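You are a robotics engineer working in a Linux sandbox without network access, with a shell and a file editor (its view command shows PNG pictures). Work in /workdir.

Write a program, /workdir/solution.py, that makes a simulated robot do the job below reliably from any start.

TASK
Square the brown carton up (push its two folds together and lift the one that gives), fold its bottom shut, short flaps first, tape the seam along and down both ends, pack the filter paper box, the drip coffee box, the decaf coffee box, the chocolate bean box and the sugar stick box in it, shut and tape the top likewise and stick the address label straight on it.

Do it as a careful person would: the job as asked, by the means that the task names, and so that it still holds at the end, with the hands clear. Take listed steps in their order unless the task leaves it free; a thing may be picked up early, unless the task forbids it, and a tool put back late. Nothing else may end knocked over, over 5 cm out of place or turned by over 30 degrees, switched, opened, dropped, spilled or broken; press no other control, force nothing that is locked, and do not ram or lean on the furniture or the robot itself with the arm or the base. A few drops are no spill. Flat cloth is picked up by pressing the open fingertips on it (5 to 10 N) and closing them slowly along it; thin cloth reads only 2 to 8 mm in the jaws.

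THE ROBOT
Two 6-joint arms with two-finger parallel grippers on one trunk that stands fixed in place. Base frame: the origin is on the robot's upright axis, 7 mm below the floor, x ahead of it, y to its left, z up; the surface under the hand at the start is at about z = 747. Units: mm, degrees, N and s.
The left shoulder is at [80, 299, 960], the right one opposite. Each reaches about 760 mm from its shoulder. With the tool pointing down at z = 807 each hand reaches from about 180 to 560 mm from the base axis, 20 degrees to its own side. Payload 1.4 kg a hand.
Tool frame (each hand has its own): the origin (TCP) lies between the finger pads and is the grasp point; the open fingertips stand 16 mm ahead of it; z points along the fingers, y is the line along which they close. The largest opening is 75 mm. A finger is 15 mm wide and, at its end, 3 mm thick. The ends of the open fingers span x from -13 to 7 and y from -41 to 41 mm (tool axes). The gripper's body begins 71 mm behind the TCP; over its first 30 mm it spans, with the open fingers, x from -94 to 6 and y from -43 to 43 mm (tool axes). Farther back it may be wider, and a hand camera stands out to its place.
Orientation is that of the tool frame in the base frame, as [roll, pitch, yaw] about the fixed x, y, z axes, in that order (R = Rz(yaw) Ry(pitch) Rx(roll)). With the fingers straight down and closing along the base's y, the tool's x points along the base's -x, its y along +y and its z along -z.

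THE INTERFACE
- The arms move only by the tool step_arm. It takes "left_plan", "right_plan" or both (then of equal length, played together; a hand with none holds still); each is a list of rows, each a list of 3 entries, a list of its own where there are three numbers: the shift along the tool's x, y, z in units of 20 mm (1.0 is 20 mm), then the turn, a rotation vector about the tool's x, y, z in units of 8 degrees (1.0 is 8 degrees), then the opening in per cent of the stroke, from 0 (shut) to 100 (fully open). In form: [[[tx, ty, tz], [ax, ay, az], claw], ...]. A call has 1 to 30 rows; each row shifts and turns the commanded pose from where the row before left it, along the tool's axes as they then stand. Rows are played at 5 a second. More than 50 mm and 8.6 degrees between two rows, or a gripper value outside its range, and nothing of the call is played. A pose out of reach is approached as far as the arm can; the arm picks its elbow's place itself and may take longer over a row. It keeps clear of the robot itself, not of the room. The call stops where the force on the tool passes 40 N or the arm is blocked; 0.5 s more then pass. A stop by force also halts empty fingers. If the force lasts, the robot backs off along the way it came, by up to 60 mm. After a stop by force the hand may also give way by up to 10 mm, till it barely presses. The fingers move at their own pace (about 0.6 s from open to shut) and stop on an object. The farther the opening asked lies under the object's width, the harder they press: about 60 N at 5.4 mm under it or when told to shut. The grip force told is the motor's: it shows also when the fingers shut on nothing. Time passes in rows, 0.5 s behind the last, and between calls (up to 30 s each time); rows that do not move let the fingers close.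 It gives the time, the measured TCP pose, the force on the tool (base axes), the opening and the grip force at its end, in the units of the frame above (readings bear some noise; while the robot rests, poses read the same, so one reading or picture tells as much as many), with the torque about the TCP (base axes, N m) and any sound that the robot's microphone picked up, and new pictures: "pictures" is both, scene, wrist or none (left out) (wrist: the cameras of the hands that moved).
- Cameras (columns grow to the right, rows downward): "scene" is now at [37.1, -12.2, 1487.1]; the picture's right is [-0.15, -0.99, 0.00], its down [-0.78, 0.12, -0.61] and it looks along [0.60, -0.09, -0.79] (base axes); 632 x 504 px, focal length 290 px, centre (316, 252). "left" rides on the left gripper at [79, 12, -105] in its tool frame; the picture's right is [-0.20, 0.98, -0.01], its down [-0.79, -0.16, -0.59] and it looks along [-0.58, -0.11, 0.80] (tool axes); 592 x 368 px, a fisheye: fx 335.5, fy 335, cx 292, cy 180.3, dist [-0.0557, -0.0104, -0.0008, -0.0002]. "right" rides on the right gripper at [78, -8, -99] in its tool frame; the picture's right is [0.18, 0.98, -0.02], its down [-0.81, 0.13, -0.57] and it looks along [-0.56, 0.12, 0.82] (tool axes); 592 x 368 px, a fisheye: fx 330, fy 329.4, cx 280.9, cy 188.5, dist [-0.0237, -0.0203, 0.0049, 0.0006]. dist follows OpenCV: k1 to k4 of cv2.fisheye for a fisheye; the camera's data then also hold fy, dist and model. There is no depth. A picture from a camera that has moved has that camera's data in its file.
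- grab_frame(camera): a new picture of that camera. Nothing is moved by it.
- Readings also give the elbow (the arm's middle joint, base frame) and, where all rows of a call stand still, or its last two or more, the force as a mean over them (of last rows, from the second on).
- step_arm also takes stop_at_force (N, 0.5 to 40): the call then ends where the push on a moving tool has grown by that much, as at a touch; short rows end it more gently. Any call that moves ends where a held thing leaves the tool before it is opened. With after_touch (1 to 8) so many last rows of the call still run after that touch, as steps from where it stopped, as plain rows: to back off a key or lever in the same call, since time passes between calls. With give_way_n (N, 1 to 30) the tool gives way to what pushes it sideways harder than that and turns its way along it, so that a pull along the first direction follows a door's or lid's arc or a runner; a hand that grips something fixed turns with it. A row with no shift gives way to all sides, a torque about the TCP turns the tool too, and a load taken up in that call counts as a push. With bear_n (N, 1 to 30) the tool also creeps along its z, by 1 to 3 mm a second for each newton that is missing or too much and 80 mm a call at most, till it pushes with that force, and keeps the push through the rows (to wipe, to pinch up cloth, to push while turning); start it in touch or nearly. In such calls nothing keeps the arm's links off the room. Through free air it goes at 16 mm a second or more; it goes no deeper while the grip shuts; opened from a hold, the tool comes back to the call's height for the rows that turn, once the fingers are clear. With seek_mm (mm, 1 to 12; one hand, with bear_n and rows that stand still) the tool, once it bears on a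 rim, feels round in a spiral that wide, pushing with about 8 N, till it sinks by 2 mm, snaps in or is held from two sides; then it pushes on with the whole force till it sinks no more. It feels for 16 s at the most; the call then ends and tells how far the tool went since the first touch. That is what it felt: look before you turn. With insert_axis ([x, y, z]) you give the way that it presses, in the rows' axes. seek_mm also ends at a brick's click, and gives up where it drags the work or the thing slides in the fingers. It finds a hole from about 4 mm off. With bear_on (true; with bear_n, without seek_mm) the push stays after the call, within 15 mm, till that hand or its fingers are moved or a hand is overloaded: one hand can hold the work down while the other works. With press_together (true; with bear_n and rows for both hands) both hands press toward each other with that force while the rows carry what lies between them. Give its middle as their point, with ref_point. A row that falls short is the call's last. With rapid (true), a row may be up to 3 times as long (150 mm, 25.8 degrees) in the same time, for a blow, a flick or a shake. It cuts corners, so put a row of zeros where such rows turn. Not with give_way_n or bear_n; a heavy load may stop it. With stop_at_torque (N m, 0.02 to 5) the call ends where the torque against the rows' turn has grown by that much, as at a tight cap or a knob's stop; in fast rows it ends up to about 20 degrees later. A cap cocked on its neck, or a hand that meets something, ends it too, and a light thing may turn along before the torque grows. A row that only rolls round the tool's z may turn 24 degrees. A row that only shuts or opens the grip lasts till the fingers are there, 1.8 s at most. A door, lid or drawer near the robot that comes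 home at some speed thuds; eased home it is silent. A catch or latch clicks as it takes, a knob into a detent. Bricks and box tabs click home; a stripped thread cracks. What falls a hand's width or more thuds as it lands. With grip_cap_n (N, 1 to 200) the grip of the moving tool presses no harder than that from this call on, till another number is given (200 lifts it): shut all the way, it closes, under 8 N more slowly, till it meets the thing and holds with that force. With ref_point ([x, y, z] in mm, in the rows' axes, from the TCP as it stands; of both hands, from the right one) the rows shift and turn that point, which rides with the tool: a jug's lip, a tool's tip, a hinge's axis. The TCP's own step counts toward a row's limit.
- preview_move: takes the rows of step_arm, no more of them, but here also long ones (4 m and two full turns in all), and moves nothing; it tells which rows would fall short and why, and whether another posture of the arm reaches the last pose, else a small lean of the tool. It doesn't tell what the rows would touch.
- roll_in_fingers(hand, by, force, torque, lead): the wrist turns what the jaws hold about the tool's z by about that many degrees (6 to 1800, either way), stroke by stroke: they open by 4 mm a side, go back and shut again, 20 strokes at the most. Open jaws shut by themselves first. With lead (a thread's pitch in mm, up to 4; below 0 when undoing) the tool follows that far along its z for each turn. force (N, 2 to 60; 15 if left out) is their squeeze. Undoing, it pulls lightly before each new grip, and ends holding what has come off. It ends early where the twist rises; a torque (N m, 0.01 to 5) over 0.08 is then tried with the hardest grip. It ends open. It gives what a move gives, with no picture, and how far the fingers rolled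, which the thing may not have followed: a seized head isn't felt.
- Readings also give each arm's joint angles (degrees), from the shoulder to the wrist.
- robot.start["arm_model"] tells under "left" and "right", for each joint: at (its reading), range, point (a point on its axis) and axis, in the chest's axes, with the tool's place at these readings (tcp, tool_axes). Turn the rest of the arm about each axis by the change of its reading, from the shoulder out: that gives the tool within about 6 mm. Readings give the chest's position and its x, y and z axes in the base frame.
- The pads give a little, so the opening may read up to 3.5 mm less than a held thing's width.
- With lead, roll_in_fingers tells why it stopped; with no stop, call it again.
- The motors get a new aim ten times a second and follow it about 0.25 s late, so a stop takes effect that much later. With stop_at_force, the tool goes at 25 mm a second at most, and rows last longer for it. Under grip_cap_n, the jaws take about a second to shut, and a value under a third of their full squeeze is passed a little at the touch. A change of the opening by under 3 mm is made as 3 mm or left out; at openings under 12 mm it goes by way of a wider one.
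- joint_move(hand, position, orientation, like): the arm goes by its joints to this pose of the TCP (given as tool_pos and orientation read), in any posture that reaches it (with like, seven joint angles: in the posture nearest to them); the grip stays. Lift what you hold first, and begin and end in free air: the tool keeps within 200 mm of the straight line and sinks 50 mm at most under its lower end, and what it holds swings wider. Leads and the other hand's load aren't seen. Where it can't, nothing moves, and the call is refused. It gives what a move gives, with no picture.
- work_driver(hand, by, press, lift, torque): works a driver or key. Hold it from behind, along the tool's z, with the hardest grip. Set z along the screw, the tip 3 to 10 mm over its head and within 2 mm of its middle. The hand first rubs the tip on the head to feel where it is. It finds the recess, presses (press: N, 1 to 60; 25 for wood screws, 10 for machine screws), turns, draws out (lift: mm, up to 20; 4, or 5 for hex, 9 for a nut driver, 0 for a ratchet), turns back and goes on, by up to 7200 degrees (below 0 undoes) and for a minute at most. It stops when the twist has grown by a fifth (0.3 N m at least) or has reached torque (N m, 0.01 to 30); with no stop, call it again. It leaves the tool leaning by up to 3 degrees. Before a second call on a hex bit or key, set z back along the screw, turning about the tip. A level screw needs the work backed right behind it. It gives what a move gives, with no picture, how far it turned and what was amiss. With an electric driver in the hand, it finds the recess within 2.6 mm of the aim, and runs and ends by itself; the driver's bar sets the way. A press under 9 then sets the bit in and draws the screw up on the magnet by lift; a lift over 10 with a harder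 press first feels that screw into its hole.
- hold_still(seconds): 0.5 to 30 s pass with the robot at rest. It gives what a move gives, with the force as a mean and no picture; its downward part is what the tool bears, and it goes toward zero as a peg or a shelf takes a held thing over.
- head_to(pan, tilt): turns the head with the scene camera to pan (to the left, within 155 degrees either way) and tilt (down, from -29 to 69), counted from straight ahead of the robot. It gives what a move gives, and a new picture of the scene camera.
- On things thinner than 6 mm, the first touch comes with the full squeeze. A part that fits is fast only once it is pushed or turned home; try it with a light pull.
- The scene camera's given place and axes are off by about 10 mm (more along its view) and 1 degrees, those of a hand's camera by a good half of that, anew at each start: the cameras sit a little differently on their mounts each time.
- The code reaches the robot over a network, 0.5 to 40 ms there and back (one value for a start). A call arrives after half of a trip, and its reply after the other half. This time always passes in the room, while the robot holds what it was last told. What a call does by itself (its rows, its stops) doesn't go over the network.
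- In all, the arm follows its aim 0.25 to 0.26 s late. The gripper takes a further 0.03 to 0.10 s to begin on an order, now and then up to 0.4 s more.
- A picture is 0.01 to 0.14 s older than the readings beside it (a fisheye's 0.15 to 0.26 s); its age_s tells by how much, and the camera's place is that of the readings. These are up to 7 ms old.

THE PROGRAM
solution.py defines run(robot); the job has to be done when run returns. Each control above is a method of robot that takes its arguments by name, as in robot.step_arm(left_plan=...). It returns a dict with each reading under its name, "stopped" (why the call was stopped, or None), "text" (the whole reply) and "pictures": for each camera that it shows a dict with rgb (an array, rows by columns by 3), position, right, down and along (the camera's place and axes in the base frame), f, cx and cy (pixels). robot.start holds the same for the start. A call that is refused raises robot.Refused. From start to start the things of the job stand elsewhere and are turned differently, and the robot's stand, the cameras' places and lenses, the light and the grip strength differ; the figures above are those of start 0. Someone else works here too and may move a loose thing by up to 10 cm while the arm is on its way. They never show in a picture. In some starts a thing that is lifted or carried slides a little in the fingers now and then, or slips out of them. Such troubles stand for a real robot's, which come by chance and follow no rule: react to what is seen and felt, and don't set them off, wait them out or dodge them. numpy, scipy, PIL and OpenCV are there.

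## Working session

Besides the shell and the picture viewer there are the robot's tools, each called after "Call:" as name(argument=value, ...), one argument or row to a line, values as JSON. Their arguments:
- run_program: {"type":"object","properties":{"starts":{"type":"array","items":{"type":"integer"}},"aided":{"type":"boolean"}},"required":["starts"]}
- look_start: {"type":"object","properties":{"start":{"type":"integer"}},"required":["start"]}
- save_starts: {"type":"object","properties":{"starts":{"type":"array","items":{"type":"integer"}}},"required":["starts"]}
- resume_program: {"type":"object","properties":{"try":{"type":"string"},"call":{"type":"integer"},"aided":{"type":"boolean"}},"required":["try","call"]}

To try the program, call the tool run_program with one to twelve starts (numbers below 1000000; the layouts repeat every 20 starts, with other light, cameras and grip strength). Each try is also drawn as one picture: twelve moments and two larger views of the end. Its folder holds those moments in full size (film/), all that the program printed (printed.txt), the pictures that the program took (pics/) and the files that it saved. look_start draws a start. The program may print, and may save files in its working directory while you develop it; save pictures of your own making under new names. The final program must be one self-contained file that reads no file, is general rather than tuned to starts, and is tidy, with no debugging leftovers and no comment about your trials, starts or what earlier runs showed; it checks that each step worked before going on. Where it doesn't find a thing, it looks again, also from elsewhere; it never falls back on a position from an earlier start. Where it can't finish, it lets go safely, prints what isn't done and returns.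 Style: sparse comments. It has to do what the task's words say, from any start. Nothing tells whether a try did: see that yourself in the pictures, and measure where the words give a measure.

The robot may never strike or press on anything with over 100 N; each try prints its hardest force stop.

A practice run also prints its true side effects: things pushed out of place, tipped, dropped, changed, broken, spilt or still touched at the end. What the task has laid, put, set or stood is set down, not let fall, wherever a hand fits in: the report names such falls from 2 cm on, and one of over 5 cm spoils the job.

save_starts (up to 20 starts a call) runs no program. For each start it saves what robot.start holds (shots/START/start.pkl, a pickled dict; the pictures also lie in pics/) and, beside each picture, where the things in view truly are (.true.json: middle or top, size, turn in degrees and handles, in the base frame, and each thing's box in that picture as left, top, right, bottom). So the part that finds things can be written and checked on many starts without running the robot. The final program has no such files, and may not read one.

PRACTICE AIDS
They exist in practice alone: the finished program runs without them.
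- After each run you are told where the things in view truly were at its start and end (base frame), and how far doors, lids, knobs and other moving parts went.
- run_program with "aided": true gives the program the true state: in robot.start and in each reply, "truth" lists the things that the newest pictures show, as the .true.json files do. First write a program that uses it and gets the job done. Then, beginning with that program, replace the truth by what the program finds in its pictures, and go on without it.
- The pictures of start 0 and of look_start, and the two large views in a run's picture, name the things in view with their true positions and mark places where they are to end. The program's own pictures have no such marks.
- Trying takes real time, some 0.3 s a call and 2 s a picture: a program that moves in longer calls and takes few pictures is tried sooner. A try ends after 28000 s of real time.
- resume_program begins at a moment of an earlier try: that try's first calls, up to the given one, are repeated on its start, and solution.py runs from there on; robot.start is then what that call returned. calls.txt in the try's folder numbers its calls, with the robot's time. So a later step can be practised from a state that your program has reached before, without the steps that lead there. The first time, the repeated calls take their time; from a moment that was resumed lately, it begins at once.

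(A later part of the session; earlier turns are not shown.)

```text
truly, parts that move: brown carton back bottom flap turns from 90 (shut) to 0 (open) degrees: 0 at the start, -1.7 to 90.9 on the way, 90 at the end; brown carton front bottom flap turns from 90 (shut) to 0 (open) degrees: 0 at the start, -6.2 to 90.7 on the way, 90 at the end; brown carton left bottom flap turns from 90 (shut) to 0 (open) degrees: 0 at the start, 0 to 162.7 on the way, 89.7 at the end; brown carton back wall turns from 90 (shut) to 0 (open) degrees: 178 at the start, 45 to 178 on the way, 89 at the end; brown carton left wall turns from 90 (shut) to 0 (open) degrees: 2 at the start, 2 to 135 on the way, 91 at the end; brown carton back top flap turns from 90 (shut) to 0 (open) degrees: 0 at the start, -0.4 to 90.3 on the way, 90.3 at the end; brown carton front top flap turns from 90 (shut) to 0 (open) degrees: 0 at the start, -0.2 to 90.3 on the way, 90.2 at the end; brown carton left top flap turns from 90 (shut) to 0 (open) degrees: 0 at the start, 0 to 111.8 on the way, 90 at the end

start 314: the program ran to its end; ended at 1790 s after 973 calls; force stops 0; side effects: none; picture: runs/084_start314/film.png
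truly, at the start (base frame, mm): filter paper box middle [623.0, 397.0, 761.0], turned -27.0 degrees; brown carton inside top [477.0, 124.0, 825.0], turned -91.0 degrees; drip coffee box middle [528.0, 298.0, 767.0], turned -19.0 degrees; decaf coffee box middle [510.0, 453.0, 767.0], turned -164.0 degrees; chocolate bean box middle [700.0, 188.0, 764.0], turned 25.0 degrees; sugar stick box middle [405.0, 401.0, 762.0], turned 147.0 degrees; address label middle [481.0, -361.0, 822.0], turned -91.0 degrees; brown carton back bottom flap middle [431.0, -25.0, 758.0], turned to 0.0 degrees (shut 90.0, open 0.0); brown carton right bottom flap middle [434.0, -60.0, 751.0], turned to -0.0 degrees (shut 90.0, open 0.0); brown carton front bottom flap middle [433.0, 125.0, 749.0], turned to 0.0 degrees (shut 90.0, open 0.0); brown carton left bottom flap middle [438.0, 160.0, 755.0], turned to 0.0 degrees (shut 90.0, open 0.0); brown carton back wall middle [519.0, -27.0, 758.0], turned to 178.0 degrees (shut 90.0, open 0.0); brown carton left wall middle [523.0, 158.0, 755.0], turned to 2.0 degrees (shut 90.0, open 0.0); brown carton back top flap middle [608.0, -28.0, 758.0], turned to 0.0 degrees (shut 90.0, open 0.0); red tape gun middle [553.0, -222.0, 776.0], turned 9.0 degrees; brown carton front top flap middle [611.0, 122.0, 749.0], turned to 0.0 degrees (shut 90.0, open 0.0)
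truly, at the end (base frame, mm): brown carton middle [571.0, 102.0, 799.0], turned -91.0 degrees; address label middle [464.0, 97.0, 852.0], turned -2.0 degrees; label feeder middle [514.0, -362.0, 784.0], turned -91.0 degrees; roast sample tin middle [472.0, -700.0, 778.0], turned -91.0 degrees; brown carton left wall middle [496.0, 216.0, 799.0], turned to 91.1 degrees (shut 90.0, open 0.0); brown carton left top flap middle [494.0, 178.0, 846.0], turned to 89.9 degrees (shut 90.0, open 0.0); roast sample tin middle [471.0, -775.0, 778.0], turned -91.0 degrees
truly, parts that move: brown carton back bottom flap turns from 90 (shut) to 0 (open) degrees: 0 at the start, -1.7 to 90.6 on the way, 90.1 at the end; brown carton right bottom flap turns from 90 (shut) to 0 (open) degrees: -0 at the start, -0 to 169.6 on the way, 89.7 at the end; brown carton front bottom flap turns from 90 (shut) to 0 (open) degrees: 0 at the start, -1.8 to 90.6 on the way, 90.1 at the end; brown carton left bottom flap turns from 90 (shut) to 0 (open) degrees: 0 at the start, 0 to 167.6 on the way, 89.7 at the end; brown carton back wall turns from 90 (shut) to 0 (open) degrees: 178 at the start, 45 to 178 on the way, 88.9 at the end; brown carton left wall turns from 90 (shut) to 0 (open) degrees: 2 at the start, 2 to 135 on the way, 91.1 at the end; brown carton back top flap turns from 90 (shut) to 0 (open) degrees: 0 at the start, -0.2 to 90.3 on the way, 90.3 at the end; brown carton front top flap turns from 90 (shut) to 0 (open) degrees: 0 at the start, -0.6 to 90.3 on the way, 90.2 at the end
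Trouble: stopped in row 11 (left hand): the held thing left the tool; the commanded pose is now the measured one.
Trouble: the left hand missed the filter paper box.

start 316: the program ran to its end; ended at 1012 s after 477 calls; force stops 0; side effects: none; picture: runs/084_start316/film.png
truly, at the start (base frame, mm): filter paper box middle [467.0, 251.0, 753.0], turned -142.0 degrees; brown carton inside top [470.0, 82.0, 818.0], turned -101.0 degrees; drip coffee box middle [695.0, 85.0, 759.0], turned -82.0 degrees; decaf coffee box middle [611.0, 336.0, 759.0], turned 14.0 degrees; chocolate bean box middle [472.0, 468.0, 756.0], turned -146.0 degrees; sugar stick box middle [672.0, 237.0, 754.0], turned 14.0 degrees; address label middle [592.0, -440.0, 814.0], turned -75.0 degrees; brown carton back bottom flap middle [399.0, -57.0, 750.0], turned to 0.0 degrees (shut 90.0, open 0.0); brown carton back wall middle [486.0, -74.0, 750.0], turned to 178.0 degrees (shut 90.0, open 0.0); brown carton front bottom flap middle [426.0, 90.0, 741.0], turned to 0.0 degrees (shut 90.0, open 0.0); brown carton left bottom flap middle [436.0, 124.0, 747.0], turned to 0.0 degrees (shut 90.0, open 0.0); brown carton left wall middle [520.0, 108.0, 747.0], turned to 2.0 degrees (shut 90.0, open 0.0); red tape gun middle [492.0, -253.0, 768.0], turned -7.0 degrees; brown carton back top flap middle [573.0, -90.0, 750.0], turned to 0.0 degrees (shut 90.0, open 0.0); brown carton front top flap middle [601.0, 58.0, 741.0], turned to 0.0 degrees (shut 90.0, open 0.0); brown carton left top flap middle [604.0, 93.0, 747.0], turned to 0.0 degrees (shut 90.0, open 0.0)
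truly, at the end (base frame, mm): brown carton middle [539.0, 133.0, 791.0], turned -91.0 degrees; filter paper box middle [464.0, 187.0, 762.0], turned 88.0 degrees; drip coffee box middle [695.0, 85.0, 759.0], turned -82.0 degrees; address label middle [592.0, -440.0, 814.0], turned -75.0 degrees; brown carton left top flap middle [465.0, 249.0, 876.0], turned to 0.2 degrees (shut 90.0, open 0.0); brown carton left wall middle [465.0, 249.0, 791.0], turned to 92.4 degrees (shut 90.0, open 0.0); roast sample tin middle [471.0, -737.0, 770.0], turned -90.0 degrees; red tape gun middle [496.0, -253.0, 768.0], turned -5.0 degrees
truly, parts that move: brown carton back bottom flap turns from 90 (shut) to 0 (open) degrees: 0 at the start, -1.9 to 90.8 on the way, 90.4 at the end; brown carton back wall turns from 90 (shut) to 0 (open) degrees: 178 at the start, 45 to 178 on the way, 87.6 at the end; brown carton front bottom flap turns from 90 (shut) to 0 (open) degrees: 0 at the start, -4.9 to 90.9 on the way, 90.5 at the end; brown carton left bottom flap turns from 90 (shut) to 0 (open) degrees: 0 at the start, 0 to 164 on the way, 91.6 at the end; brown carton left wall turns from 90 (shut) to 0 (open) degrees: 2 at the start, 2 to 135 on the way, 92.4 at the end; brown carton back top flap turns from 90 (shut) to 0 (open) degrees: 0 at the start, 0 to 1.3 on the way, 0.7 at the end; brown carton front top flap turns from 90 (shut) to 0 (open) degrees: 0 at the start, -0.1 to 1.8 on the way, 0.3 at the end; brown carton left top flap turns from 90 (shut) to 0 (open) degrees: 0 at the start, 0 to 0.2 on the way, 0.2 at the end
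Trouble: the drip coffee box is not where it was.
Trouble: the drip coffee box does not lie so that it can be packed.
Trouble: the drip coffee box does not lie so that it can be packed.
Trouble: the drip coffee box does not lie so that it can be packed.
Trouble: the drip coffee box does not lie so that it can be packed.
Trouble: the drip coffee box does not lie so that it can be packed.

start 317: the program ran to its end; ended at 943 s after 491 calls; force stops 0; side effects: none; picture: runs/084_start317/film.png
truly, at the start (base frame, mm): brown carton middle [359.0, 160.0, 744.0], turned -91.0 degrees; filter paper box middle [316.0, 493.0, 757.0], turned -42.0 degrees; brown carton inside top [314.0, 160.0, 821.0], turned -91.0 degrees; drip coffee box middle [563.0, 357.0, 763.0], turned -92.0 degrees; decaf coffee box middle [559.0, 493.0, 763.0], turned -62.0 degrees; chocolate bean box middle [406.0, 351.0, 760.0], turned 61.0 degrees; sugar stick box middle [265.0, 384.0, 758.0], turned 64.0 degrees; address label middle [473.0, -351.0, 818.0], turned -102.0 degrees; brown carton back bottom flap middle [269.0, 11.0, 753.0], turned to 0.0 degrees (shut 90.0, open 0.0); brown carton back wall middle [358.0, 10.0, 753.0], turned to 178.0 degrees (shut 90.0, open 0.0); brown carton front bottom flap middle [270.0, 160.0, 744.0], turned to 0.0 degrees (shut 90.0, open 0.0); brown carton left bottom flap middle [274.0, 196.0, 751.0], turned to 0.0 degrees (shut 90.0, open 0.0); brown carton back top flap middle [446.0, 9.0, 753.0], turned to 0.0 degrees (shut 90.0, open 0.0); brown carton left wall middle [359.0, 195.0, 751.0], turned to 2.0 degrees (shut 90.0, open 0.0); brown carton front top flap middle [448.0, 159.0, 744.0], turned to 0.0 degrees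 (shut 90.0, open 0.0); brown carton left top flap middle [444.0, 194.0, 751.0], turned to 0.0 degrees (shut 90.0, open 0.0)
truly, at the end (base frame, mm): brown carton middle [539.0, 126.0, 795.0], turned -92.0 degrees; drip coffee box middle [586.0, 275.0, 763.0], turned -91.0 degrees; decaf coffee box middle [559.0, 493.0, 763.0], turned -62.0 degrees; sugar stick box middle [483.0, 424.0, 758.0], turned -76.0 degrees; address label middle [473.0, -351.0, 818.0], turned -102.0 degrees; roast sample tin middle [384.0, -679.0, 774.0], turned -89.0 degrees; brown carton left top flap middle [466.0, 243.0, 880.0], turned to 1.0 degrees (shut 90.0, open 0.0); label feeder middle [505.0, -358.0, 780.0], turned -102.0 degrees; roast sample tin middle [386.0, -754.0, 774.0], turned -89.0 degrees; riser knob middle [474.0, -673.0, 752.0], turned -89.0 degrees; brown carton left wall middle [466.0, 244.0, 795.0], turned to 92.3 degrees (shut 90.0, open 0.0); brown carton back top flap middle [386.0, 138.0, 884.0], turned to 1.1 degrees (shut 90.0, open 0.0); riser knob middle [475.0, -726.0, 752.0], turned -89.0 degrees; brown carton back wall middle [385.0, 138.0, 795.0], turned to 87.7 degrees (shut 90.0, open 0.0); riser post middle [559.0, -678.0, 804.0], turned -89.0 degrees; roast sample tin middle [388.0, -829.0, 774.0], turned -89.0 degrees
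truly, parts that move: brown carton back bottom flap turns from 90 (shut) to 0 (open) degrees: 0 at the start, -0.1 to 90.9 on the way, 90.4 at the end; brown carton back wall turns from 90 (shut) to 0 (open) degrees: 178 at the start, 45 to 178 on the way, 87.7 at the end; brown carton front bottom flap turns from 90 (shut) to 0 (open) degrees: 0 at the start, -5.2 to 90.7 on the way, 90.5 at the end; brown carton left bottom flap turns from 90 (shut) to 0 (open) degrees: 0 at the start, 0 to 163.6 on the way, 91.6 at the end; brown carton back top flap turns from 90 (shut) to 0 (open) degrees: 0 at the start, 0 to 1.3 on the way, 1.1 at the end; brown carton left wall turns from 90 (shut) to 0 (open) degrees: 2 at the start, 2 to 105.5 on the way, 92.3 at the end; brown carton front top flap turns from 90 (shut) to 0 (open) degrees: 0 at the start, -0.3 to 2.1 on the way, -0.1 at the end; brown carton left top flap turns from 90 (shut) to 0 (open) degrees: 0 at the start, 0 to 1.1 on the way, 1 at the end
Trouble: the drip coffee box is not where it was.
Trouble: the drip coffee box is nowhere to be seen.
Trouble: the drip coffee box is nowhere to be seen.
Trouble: the drip coffee box is nowhere to be seen.
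Trouble: the drip coffee box is nowhere to be seen.

start 319: the program ran to its end; ended at 1556 s after 876 calls; force stops 0; side effects: none; picture: runs/084_start319/film.png
truly, at the start (base frame, mm): brown carton middle [453.0, 51.0, 752.0], turned -79.0 degrees; filter paper box middle [604.0, 338.0, 764.0], turned 106.0 degrees; brown carton inside top [409.0, 42.0, 828.0], turned -79.0 degrees; drip coffee box middle [490.0, 414.0, 770.0], turned -164.0 degrees; decaf coffee box middle [624.0, 152.0, 770.0], turned 144.0 degrees; chocolate bean box middle [452.0, 256.0, 767.0], turned 63.0 degrees; sugar stick box middle [346.0, 280.0, 765.0], turned 2.0 degrees; address label middle [488.0, -471.0, 825.0], turned -81.0 degrees; brown carton front bottom flap middle [366.0, 34.0, 752.0], turned to 0.0 degrees (shut 90.0, open 0.0); brown carton back bottom flap middle [394.0, -113.0, 761.0], turned to 0.0 degrees (shut 90.0, open 0.0); brown carton left bottom flap middle [363.0, 69.0, 758.0], turned to 0.0 degrees (shut 90.0, open 0.0); brown carton left wall middle [447.0, 85.0, 758.0], turned to 2.0 degrees (shut 90.0, open 0.0); brown carton back wall middle [481.0, -96.0, 761.0], turned to 178.0 degrees (shut 90.0, open 0.0); brown carton left top flap middle [530.0, 101.0, 758.0], turned to 0.0 degrees (shut 90.0, open 0.0); brown carton front top flap middle [541.0, 67.0, 752.0], turned to 0.0 degrees (shut 90.0, open 0.0); brown carton back top flap middle [569.0, -80.0, 761.0], turned to 0.0 degrees (shut 90.0, open 0.0)
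truly, at the end (base frame, mm): brown carton middle [567.0, 107.0, 802.0], turned -89.0 degrees; address label middle [461.0, 99.0, 855.0], turned 1.0 degrees; slate coaster middle [328.0, 694.0, 754.0], turned 24.0 degrees; label feeder middle [520.0, -465.0, 787.0], turned -81.0 degrees; brown carton left wall middle [487.0, 219.0, 802.0], turned to 91.0 degrees (shut 90.0, open 0.0); brown carton left top flap middle [487.0, 180.0, 849.0], turned to 89.9 degrees (shut 90.0, open 0.0); red tape gun middle [507.0, -282.0, 779.0], turned 38.0 degrees; size sign middle [498.0, 758.0, 785.0], turned -66.0 degrees
truly, parts that move: brown carton front bottom flap turns from 90 (shut) to 0 (open) degrees: 0 at the start, -4.9 to 90.6 on the way, 90 at the end; brown carton back bottom flap turns from 90 (shut) to 0 (open) degrees: 0 at the start, -1.6 to 90.6 on the way, 90 at the end; brown carton left bottom flap turns from 90 (shut) to 0 (open) degrees: 0 at the start, 0 to 164.9 on the way, 89.7 at the end; brown carton left wall turns from 90 (shut) to 0 (open) degrees: 2 at the start, 2 to 135 on the way, 91 at the end; brown carton back wall turns from 90 (shut) to 0 (open) degrees: 178 at the start, 45 to 178 on the way, 89 at the end; brown carton left top flap turns from 90 (shut) to 0 (open) degrees: 0 at the start, 0 to 111.9 on the way, 89.9 at the end; brown carton front top flap turns from 90 (shut) to 0 (open) degrees: 0 at the start, -0.5 to 90.3 on the way, 90.2 at the end; brown carton back top flap turns from 90 (shut) to 0 (open) degrees: 0 at the start, 0 to 90.3 on the way, 90.3 at the end

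start 320: the program ran to its end; ended at 1582 s after 886 calls; force stops 0; side effects: none; picture: runs/084_start320/film.png
truly, at the start (base frame, mm): brown carton middle [436.0, 54.0, 750.0], turned -94.0 degrees; filter paper box middle [618.0, 102.0, 763.0], turned 123.0 degrees; brown carton inside top [392.0, 57.0, 827.0], turned -94.0 degrees; drip coffee box middle [556.0, 224.0, 769.0], turned -10.0 degrees; decaf coffee box middle [620.0, 367.0, 769.0], turned 90.0 degrees; chocolate bean box middle [439.0, 298.0, 766.0], turned 178.0 degrees; sugar stick box middle [324.0, 360.0, 764.0], turned 8.0 degrees; address label middle [374.0, -428.0, 824.0], turned -94.0 degrees; brown carton back bottom flap middle [338.0, -90.0, 759.0], turned to 0.0 degrees (shut 90.0, open 0.0); brown carton front bottom flap middle [348.0, 60.0, 750.0], turned to 0.0 degrees (shut 90.0, open 0.0); brown carton left bottom flap middle [354.0, 95.0, 757.0], turned to 0.0 degrees (shut 90.0, open 0.0); brown carton back wall middle [427.0, -95.0, 759.0], turned to 178.0 degrees (shut 90.0, open 0.0); brown carton left wall middle [439.0, 89.0, 757.0], turned to 2.0 degrees (shut 90.0, open 0.0); brown carton left top flap middle [523.0, 84.0, 757.0], turned to 0.0 degrees (shut 90.0, open 0.0); brown carton back top flap middle [516.0, -101.0, 759.0], turned to 0.0 degrees (shut 90.0, open 0.0); brown carton front top flap middle [525.0, 49.0, 750.0], turned to 0.0 degrees (shut 90.0, open 0.0)
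truly, at the end (base frame, mm): brown carton middle [571.0, 104.0, 801.0], turned -90.0 degrees; label feeder middle [407.0, -430.0, 786.0], turned -94.0 degrees; slate coaster middle [440.0, 673.0, 753.0], turned 35.0 degrees; roast sample tin middle [350.0, -766.0, 780.0], turned -94.0 degrees; red tape gun middle [466.0, -279.0, 778.0], turned 9.0 degrees; brown carton left wall middle [493.0, 216.0, 801.0], turned to 90.9 degrees (shut 90.0, open 0.0); brown carton left top flap middle [493.0, 178.0, 848.0], turned to 89.9 degrees (shut 90.0, open 0.0); riser knob middle [440.0, -768.0, 758.0], turned -94.0 degrees; roast sample tin middle [345.0, -841.0, 780.0], turned -94.0 degrees
truly, parts that move: brown carton back bottom flap turns from 90 (shut) to 0 (open) degrees: 0 at the start, -1.4 to 90.7 on the way, 90 at the end; brown carton front bottom flap turns from 90 (shut) to 0 (open) degrees: 0 at the start, -4.5 to 90.6 on the way, 90 at the end; brown carton left bottom flap turns from 90 (shut) to 0 (open) degrees: 0 at the start, 0 to 165.1 on the way, 89.9 at the end; brown carton back wall turns from 90 (shut) to 0 (open) degrees: 178 at the start, 45 to 178 on the way, 89.1 at the end; brown carton left wall turns from 90 (shut) to 0 (open) degrees: 2 at the start, 2 to 135 on the way, 90.9 at the end; brown carton left top flap turns from 90 (shut) to 0 (open) degrees: 0 at the start, -0.2 to 111.9 on the way, 89.9 at the end; brown carton back top flap turns from 90 (shut) to 0 (open) degrees: 0 at the start, 0 to 90.3 on the way, 90.2 at the end; brown carton front top flap turns from 90 (shut) to 0 (open) degrees: 0 at the start, -0.8 to 90.3 on the way, 90.2 at the end
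Trouble: the drip coffee box is not where it was.

start 322: the program ran to its end; ended at 1543 s after 842 calls; force stops 0; side effects: none; picture: runs/084_start322/film.png
truly, at the start (base frame, mm): brown carton middle [474.0, 69.0, 737.0], turned -86.0 degrees; filter paper box middle [576.0, 374.0, 749.0], turned -96.0 degrees; brown carton inside top [429.0, 66.0, 814.0], turned -86.0 degrees; drip coffee box middle [398.0, 393.0, 755.0], turned 10.0 degrees; decaf coffee box middle [638.0, 207.0, 755.0], turned 67.0 degrees; chocolate bean box middle [309.0, 209.0, 752.0], turned 112.0 degrees; sugar stick box middle [455.0, 257.0, 750.0], turned 112.0 degrees; address label middle [472.0, -417.0, 810.0], turned -86.0 degrees; brown carton back bottom flap middle [394.0, -86.0, 746.0], turned to 0.0 degrees (shut 90.0, open 0.0); brown carton front bottom flap middle [385.0, 63.0, 737.0], turned to 0.0 degrees (shut 90.0, open 0.0); brown carton left bottom flap middle [387.0, 98.0, 743.0], turned to 0.0 degrees (shut 90.0, open 0.0); brown carton back wall middle [483.0, -81.0, 746.0], turned to 178.0 degrees (shut 90.0, open 0.0); brown carton left wall middle [471.0, 104.0, 743.0], turned to 2.0 degrees (shut 90.0, open 0.0); brown carton back top flap middle [571.0, -76.0, 746.0], turned to 0.0 degrees (shut 90.0, open 0.0); brown carton front top flap middle [562.0, 74.0, 737.0], turned to 0.0 degrees (shut 90.0, open 0.0); brown carton left top flap middle [556.0, 109.0, 743.0], turned to 0.0 degrees (shut 90.0, open 0.0)
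truly, at the end (base frame, mm): brown carton middle [563.0, 103.0, 788.0], turned -91.0 degrees; label feeder middle [504.0, -415.0, 773.0], turned -86.0 degrees; slate coaster middle [390.0, 739.0, 739.0], turned -12.0 degrees; brown carton left wall middle [488.0, 218.0, 788.0], turned to 91.0 degrees (shut 90.0, open 0.0); brown carton left top flap middle [487.0, 180.0, 834.0], turned to 90.0 degrees (shut 90.0, open 0.0); roast sample tin middle [489.0, -756.0, 766.0], turned -86.0 degrees
truly, parts that move: brown carton back bottom flap turns from 90 (shut) to 0 (open) degrees: 0 at the start, -1.4 to 90.8 on the way, 90 at the end; brown carton front bottom flap turns from 90 (shut) to 0 (open) degrees: 0 at the start, -4.3 to 90.7 on the way, 90 at the end; brown carton left bottom flap turns from 90 (shut) to 0 (open) degrees: 0 at the start, 0 to 164.5 on the way, 89.9 at the end; brown carton back wall turns from 90 (shut) to 0 (open) degrees: 178 at the start, 45 to 178 on the way, 89 at the end; brown carton left wall turns from 90 (shut) to 0 (open) degrees: 2 at the start, 2 to 135 on the way, 91 at the end; brown carton back top flap turns from 90 (shut) to 0 (open) degrees: 0 at the start, 0 to 90.3 on the way, 90.3 at the end; brown carton front top flap turns from 90 (shut) to 0 (open) degrees: 0 at the start, -0.3 to 90.3 on the way, 90.2 at the end; brown carton left top flap turns from 90 (shut) to 0 (open) degrees: 0 at the start, 0 to 111.9 on the way, 90 at the end

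start 324: the program ran to its end; ended at 1455 s after 790 calls; force stops 0; side effects: none; picture: runs/084_start324/film.png
truly, at the start (base frame, mm): filter paper box middle [581.0, 535.0, 747.0], turned -145.0 degrees; brown carton inside top [297.0, 180.0, 812.0], turned -76.0 degrees; drip coffee box middle [589.0, 383.0, 753.0], turned 47.0 degrees; decaf coffee box middle [331.0, 420.0, 753.0], turned 13.0 degrees; chocolate bean box middle [456.0, 446.0, 750.0], turned -18.0 degrees; sugar stick box middle [461.0, 378.0, 748.0], turned 176.0 degrees; address label middle [306.0, -327.0, 808.0], turned -80.0 degrees; brown carton back bottom flap middle [291.0, 23.0, 744.0], turned to 0.0 degrees (shut 90.0, open 0.0); brown carton back wall middle [377.0, 45.0, 744.0], turned to 178.0 degrees (shut 90.0, open 0.0); brown carton front bottom flap middle [254.0, 169.0, 735.0], turned to 0.0 degrees (shut 90.0, open 0.0); brown carton left bottom flap middle [250.0, 204.0, 741.0], turned to 0.0 degrees (shut 90.0, open 0.0); brown carton back top flap middle [463.0, 66.0, 744.0], turned to 0.0 degrees (shut 90.0, open 0.0); brown carton left wall middle [332.0, 224.0, 741.0], turned to 2.0 degrees (shut 90.0, open 0.0); brown carton front top flap middle [427.0, 212.0, 735.0], turned to 0.0 degrees (shut 90.0, open 0.0); brown carton left top flap middle [415.0, 245.0, 741.0], turned to 0.0 degrees (shut 90.0, open 0.0); red tape gun middle [466.0, -151.0, 762.0], turned -11.0 degrees
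truly, at the end (base frame, mm): brown carton middle [561.0, 98.0, 786.0], turned -92.0 degrees; address label middle [456.0, 97.0, 838.0], turned -2.0 degrees; label feeder middle [338.0, -322.0, 771.0], turned -80.0 degrees; roast sample tin middle [417.0, -635.0, 764.0], turned -89.0 degrees; roast sample tin middle [418.0, -710.0, 764.0], turned -89.0 degrees; riser knob middle [507.0, -629.0, 742.0], turned -89.0 degrees; roast sample tin middle [419.0, -785.0, 764.0], turned -89.0 degrees; brown carton left wall middle [488.0, 214.0, 786.0], turned to 91.0 degrees (shut 90.0, open 0.0); brown carton left top flap middle [486.0, 176.0, 832.0], turned to 90.0 degrees (shut 90.0, open 0.0)
truly, parts that move: brown carton back bottom flap turns from 90 (shut) to 0 (open) degrees: 0 at the start, -1.4 to 90.6 on the way, 90 at the end; brown carton back wall turns from 90 (shut) to 0 (open) degrees: 178 at the start, 45 to 178 on the way, 89 at the end; brown carton front bottom flap turns from 90 (shut) to 0 (open) degrees: 0 at the start, -4 to 90.6 on the way, 90.1 at the end; brown carton left bottom flap turns from 90 (shut) to 0 (open) degrees: 0 at the start, 0 to 165.1 on the way, 89.8 at the end; brown carton back top flap turns from 90 (shut) to 0 (open) degrees: 0 at the start, 0 to 90.3 on the way, 90.3 at the end; brown carton left wall turns from 90 (shut) to 0 (open) degrees: 2 at the start, 2 to 112 on the way, 91 at the end; brown carton front top flap turns from 90 (shut) to 0 (open) degrees: 0 at the start, -0.1 to 90.3 on the way, 90.2 at the end; brown carton left top flap turns from 90 (shut) to 0 (open) degrees: 0 at the start, 0 to 109.4 on the way, 90 at the end

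start 333: the program ran to its end; ended at 1622 s after 898 calls; force stops 0; side effects: none; picture: runs/084_start333/film.png
truly, at the start (base frame, mm): brown carton middle [428.0, 175.0, 743.0], turned -72.0 degrees; filter paper box middle [425.0, 499.0, 755.0], turned -152.0 degrees; brown carton inside top [385.0, 161.0, 819.0], turned -72.0 degrees; drip coffee box middle [292.0, 434.0, 761.0], turned -10.0 degrees; decaf coffee box middle [433.0, 380.0, 761.0], turned 36.0 degrees; chocolate bean box middle [568.0, 323.0, 758.0], turned 143.0 degrees; sugar stick box middle [235.0, 265.0, 756.0], turned 68.0 degrees; address label middle [380.0, -372.0, 816.0], turned -72.0 degrees; brown carton back bottom flap middle [390.0, 5.0, 752.0], turned to 0.0 degrees (shut 90.0, open 0.0); brown carton front bottom flap middle [343.0, 148.0, 743.0], turned to 0.0 degrees (shut 90.0, open 0.0); brown carton left bottom flap middle [336.0, 182.0, 749.0], turned to 0.0 degrees (shut 90.0, open 0.0); brown carton left wall middle [417.0, 208.0, 749.0], turned to 2.0 degrees (shut 90.0, open 0.0); brown carton back wall middle [474.0, 33.0, 752.0], turned to 178.0 degrees (shut 90.0, open 0.0); brown carton left top flap middle [498.0, 235.0, 749.0], turned to 0.0 degrees (shut 90.0, open 0.0); brown carton front top flap middle [512.0, 203.0, 743.0], turned to 0.0 degrees (shut 90.0, open 0.0); brown carton back top flap middle [559.0, 60.0, 752.0], turned to 0.0 degrees (shut 90.0, open 0.0)
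truly, at the end (base frame, mm): brown carton middle [564.0, 105.0, 793.0], turned -90.0 degrees; address label middle [460.0, 100.0, 846.0], turned 1.0 degrees; label feeder middle [412.0, -362.0, 778.0], turned -72.0 degrees; roast sample tin middle [416.0, -670.0, 772.0], turned -86.0 degrees; roast sample tin middle [421.0, -745.0, 772.0], turned -86.0 degrees; brown carton left wall middle [486.0, 218.0, 793.0], turned to 91.1 degrees (shut 90.0, open 0.0); brown carton left top flap middle [486.0, 180.0, 840.0], turned to 90.0 degrees (shut 90.0, open 0.0); riser knob middle [506.0, -660.0, 750.0], turned -86.0 degrees; slate coaster middle [364.0, 815.0, 745.0], turned -13.0 degrees
truly, parts that move: brown carton back bottom flap turns from 90 (shut) to 0 (open) degrees: 0 at the start, -1.4 to 90.8 on the way, 90 at the end; brown carton front bottom flap turns from 90 (shut) to 0 (open) degrees: 0 at the start, -5.6 to 90.7 on the way, 90.1 at the end; brown carton left bottom flap turns from 90 (shut) to 0 (open) degrees: 0 at the start, 0 to 165.2 on the way, 90 at the end; brown carton left wall turns from 90 (shut) to 0 (open) degrees: 2 at the start, 2 to 135 on the way, 91.1 at the end; brown carton back wall turns from 90 (shut) to 0 (open) degrees: 178 at the start, 45 to 178 on the way, 88.9 at the end; brown carton left top flap turns from 90 (shut) to 0 (open) degrees: 0 at the start, 0 to 110.8 on the way, 90 at the end; brown carton front top flap turns from 90 (shut) to 0 (open) degrees: 0 at the start, -0.6 to 90.3 on the way, 90.2 at the end; brown carton back top flap turns from 90 (shut) to 0 (open) degrees: 0 at the start, -1.4 to 90.3 on the way, 90.3 at the end
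Trouble: stopped in row 5 (left hand): the held thing left the tool; the commanded pose is now the measured one.
Trouble: stopped in row 5 (left hand): the held thing left the tool; the commanded pose is now the measured one.
```

```bash
cd /workdir && wc -l src/*.py && W=220 ./lg 084 316 1 7 | tail -70
```

```text
   327 src/boxes.py
   192 src/calib.py
    51 src/cam.py
   291 src/fold.py
   143 src/kin.py
   207 src/label.py
   124 src/main.py
    95 src/move.py
   242 src/plan.py
   228 src/rig.py
   529 src/see.py
   313 src/tape.py
   113 src/things.py
  2855 total
carton@390 1 [487 103] 0 off [0 0] 0 shear 0 [90 90] err [0 -1] 1
moved t=779 l[454 265 881] e[4 1 8] F[0 5 2] o0 r[439 7 877] e[-2 0 4] F[-2 -6 1] o0 C[461 136 894] y-91 t180 bbf=90 bw=88 fbf=91 rbf=100 
carton@406 2 [460 132] -2 off [-2 -3] 0 shear 0 [0 0] err [-2 -1] -1 tilt 180
moved t=813 l[455 265 840] e[3 2 5] F[0 7 0] o0 r[447 6 842] e[3 -1 7] F[-1 -6 1] o0 C[539 133 791] y-91 t90 bw=88 lbf=96 rbf=99 
carton@421 3 [464 131] -2 off [2 -4] 0 shear 0 [3 3] err [1 0] -1
 close drip 0.64
 err 422 [5 -5] -3 40.0
 edge 0.0 find_box_closely close_look travel
 edge 0.2 close_look rest travel
 err 425 [7 2] 0 40.0
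fetch drip -142 -145 [3 5 12.4 34.3 89] [699 74] -80
left [('drip ', np.True_)]
STEP 7 pack the boxes call 426 t 846 16:31 cpu 112
carton@427 3 [464 131] -2 off [0 0] 0 shear 0 [2 2] err [1 0] -1
 close drip 0.63
 err 428 [5 -5] -4 40.0
 edge 0.1 find_box_closely close_look travel
 edge 0.3 close_look rest travel
 err 431 [8 3] 0 40.0
pack filter 7 [39 -8.4] 7
 hover [-1 -1] 0 1.0
 filte [-2 -1 -2] 0 tilt 1 
in t=892 l[461 144 778] e[-2 -1 6] F[0 -1 1] o54 C[540 133 791] y-91 t90 bbf=90 bw=88 fbf=90 lbf=92 rbf=99 
 filte [-2 57 23] -90 tilt 2 
carton@452 3 [463 131] -2 off [0 0] 0 shear 0 [2 1] err [1 0] -1
 close drip 0.64
 err 453 [5 -5] -3 40.0
 edge 0.0 find_box_closely close_look travel
 edge 0.2 close_look rest travel
 err 456 [8 4] 1 40.0
pack drip 8 [-36.5 48] -145
fetch drip -143 -147 [3 5 27.8 33.8 105.7] [701 73] -79
TROUBLE the drip does not lie so that it can be packed pack_boxes:2776 pack_box:2503
carton@457 3 [463 131] -2 off [0 0] 0 shear 0 [2 2] err [1 0] -1
 close drip 0.64
 err 458 [5 -5] -3 40.0
 edge 0.0 find_box_closely close_look travel
 edge 0.2 close_look rest travel
 err 461 [8 3] 1 40.0
pack drip 8 [-36.5 48] -146
fetch drip -142 -145 [3 5 27.3 33.4 105.7] [700 73] -80
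TROUBLE the drip does not lie so that it can be packed pack_boxes:2776 pack_box:2503
carton@462 3 [464 131] -2 off [0 0] 0 shear 0 [2 2] err [2 0] -1
 close drip 0.63
 err 463 [5 -5] -3 40.0
 edge 0.0 find_box_closely close_look travel
 edge 0.2 close_look rest travel
 err 466 [7 1] 1 40.0
pack drip 8 [-36.5 48] -143
fetch drip -136 -140 [3 5 -23.7 34 -99] [698 74] -79
TROUBLE the drip does not lie so that it can be packed pack_boxes:2776 pack_box:2503
carton@467 3 [463 131] -2 off [0 0] 0 shear 0 [3 2] err [1 0] -1
 close drip 0.64
 err 468 [5 -5] -3 40.0
 edge 0.0 find_box_closely close_look travel
 edge 0.2 close_look rest travel
 err 471 [7 4] 1 40.0
pack drip 8 [-36.5 48] -145
fetch drip -142 -146 [3 5 27.3 33.4 105.7] [700 74] -80
TROUBLE the drip does not lie so that it can be packed pack_boxes:2776 pack_box:2503
carton@472 3 [464 131] -2 off [1 0] 0 shear 0 [3 3] err [2 0] -1
 close drip 0.63
 err 473 [5 -5] -3 40.0
 edge 0.0 find_box_closely close_look travel
 edge 0.2 close_look rest travel
 err 476 [8 2] 1 40.0
pack drip 8 [-36.5 48] -146
fetch drip -141 -144 [3 5.5 14.2 31.7 105.7] [699 73] -80
TROUBLE the drip does not lie so that it can be packed pack_boxes:2776 pack_box:2503
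GAVE UP
```

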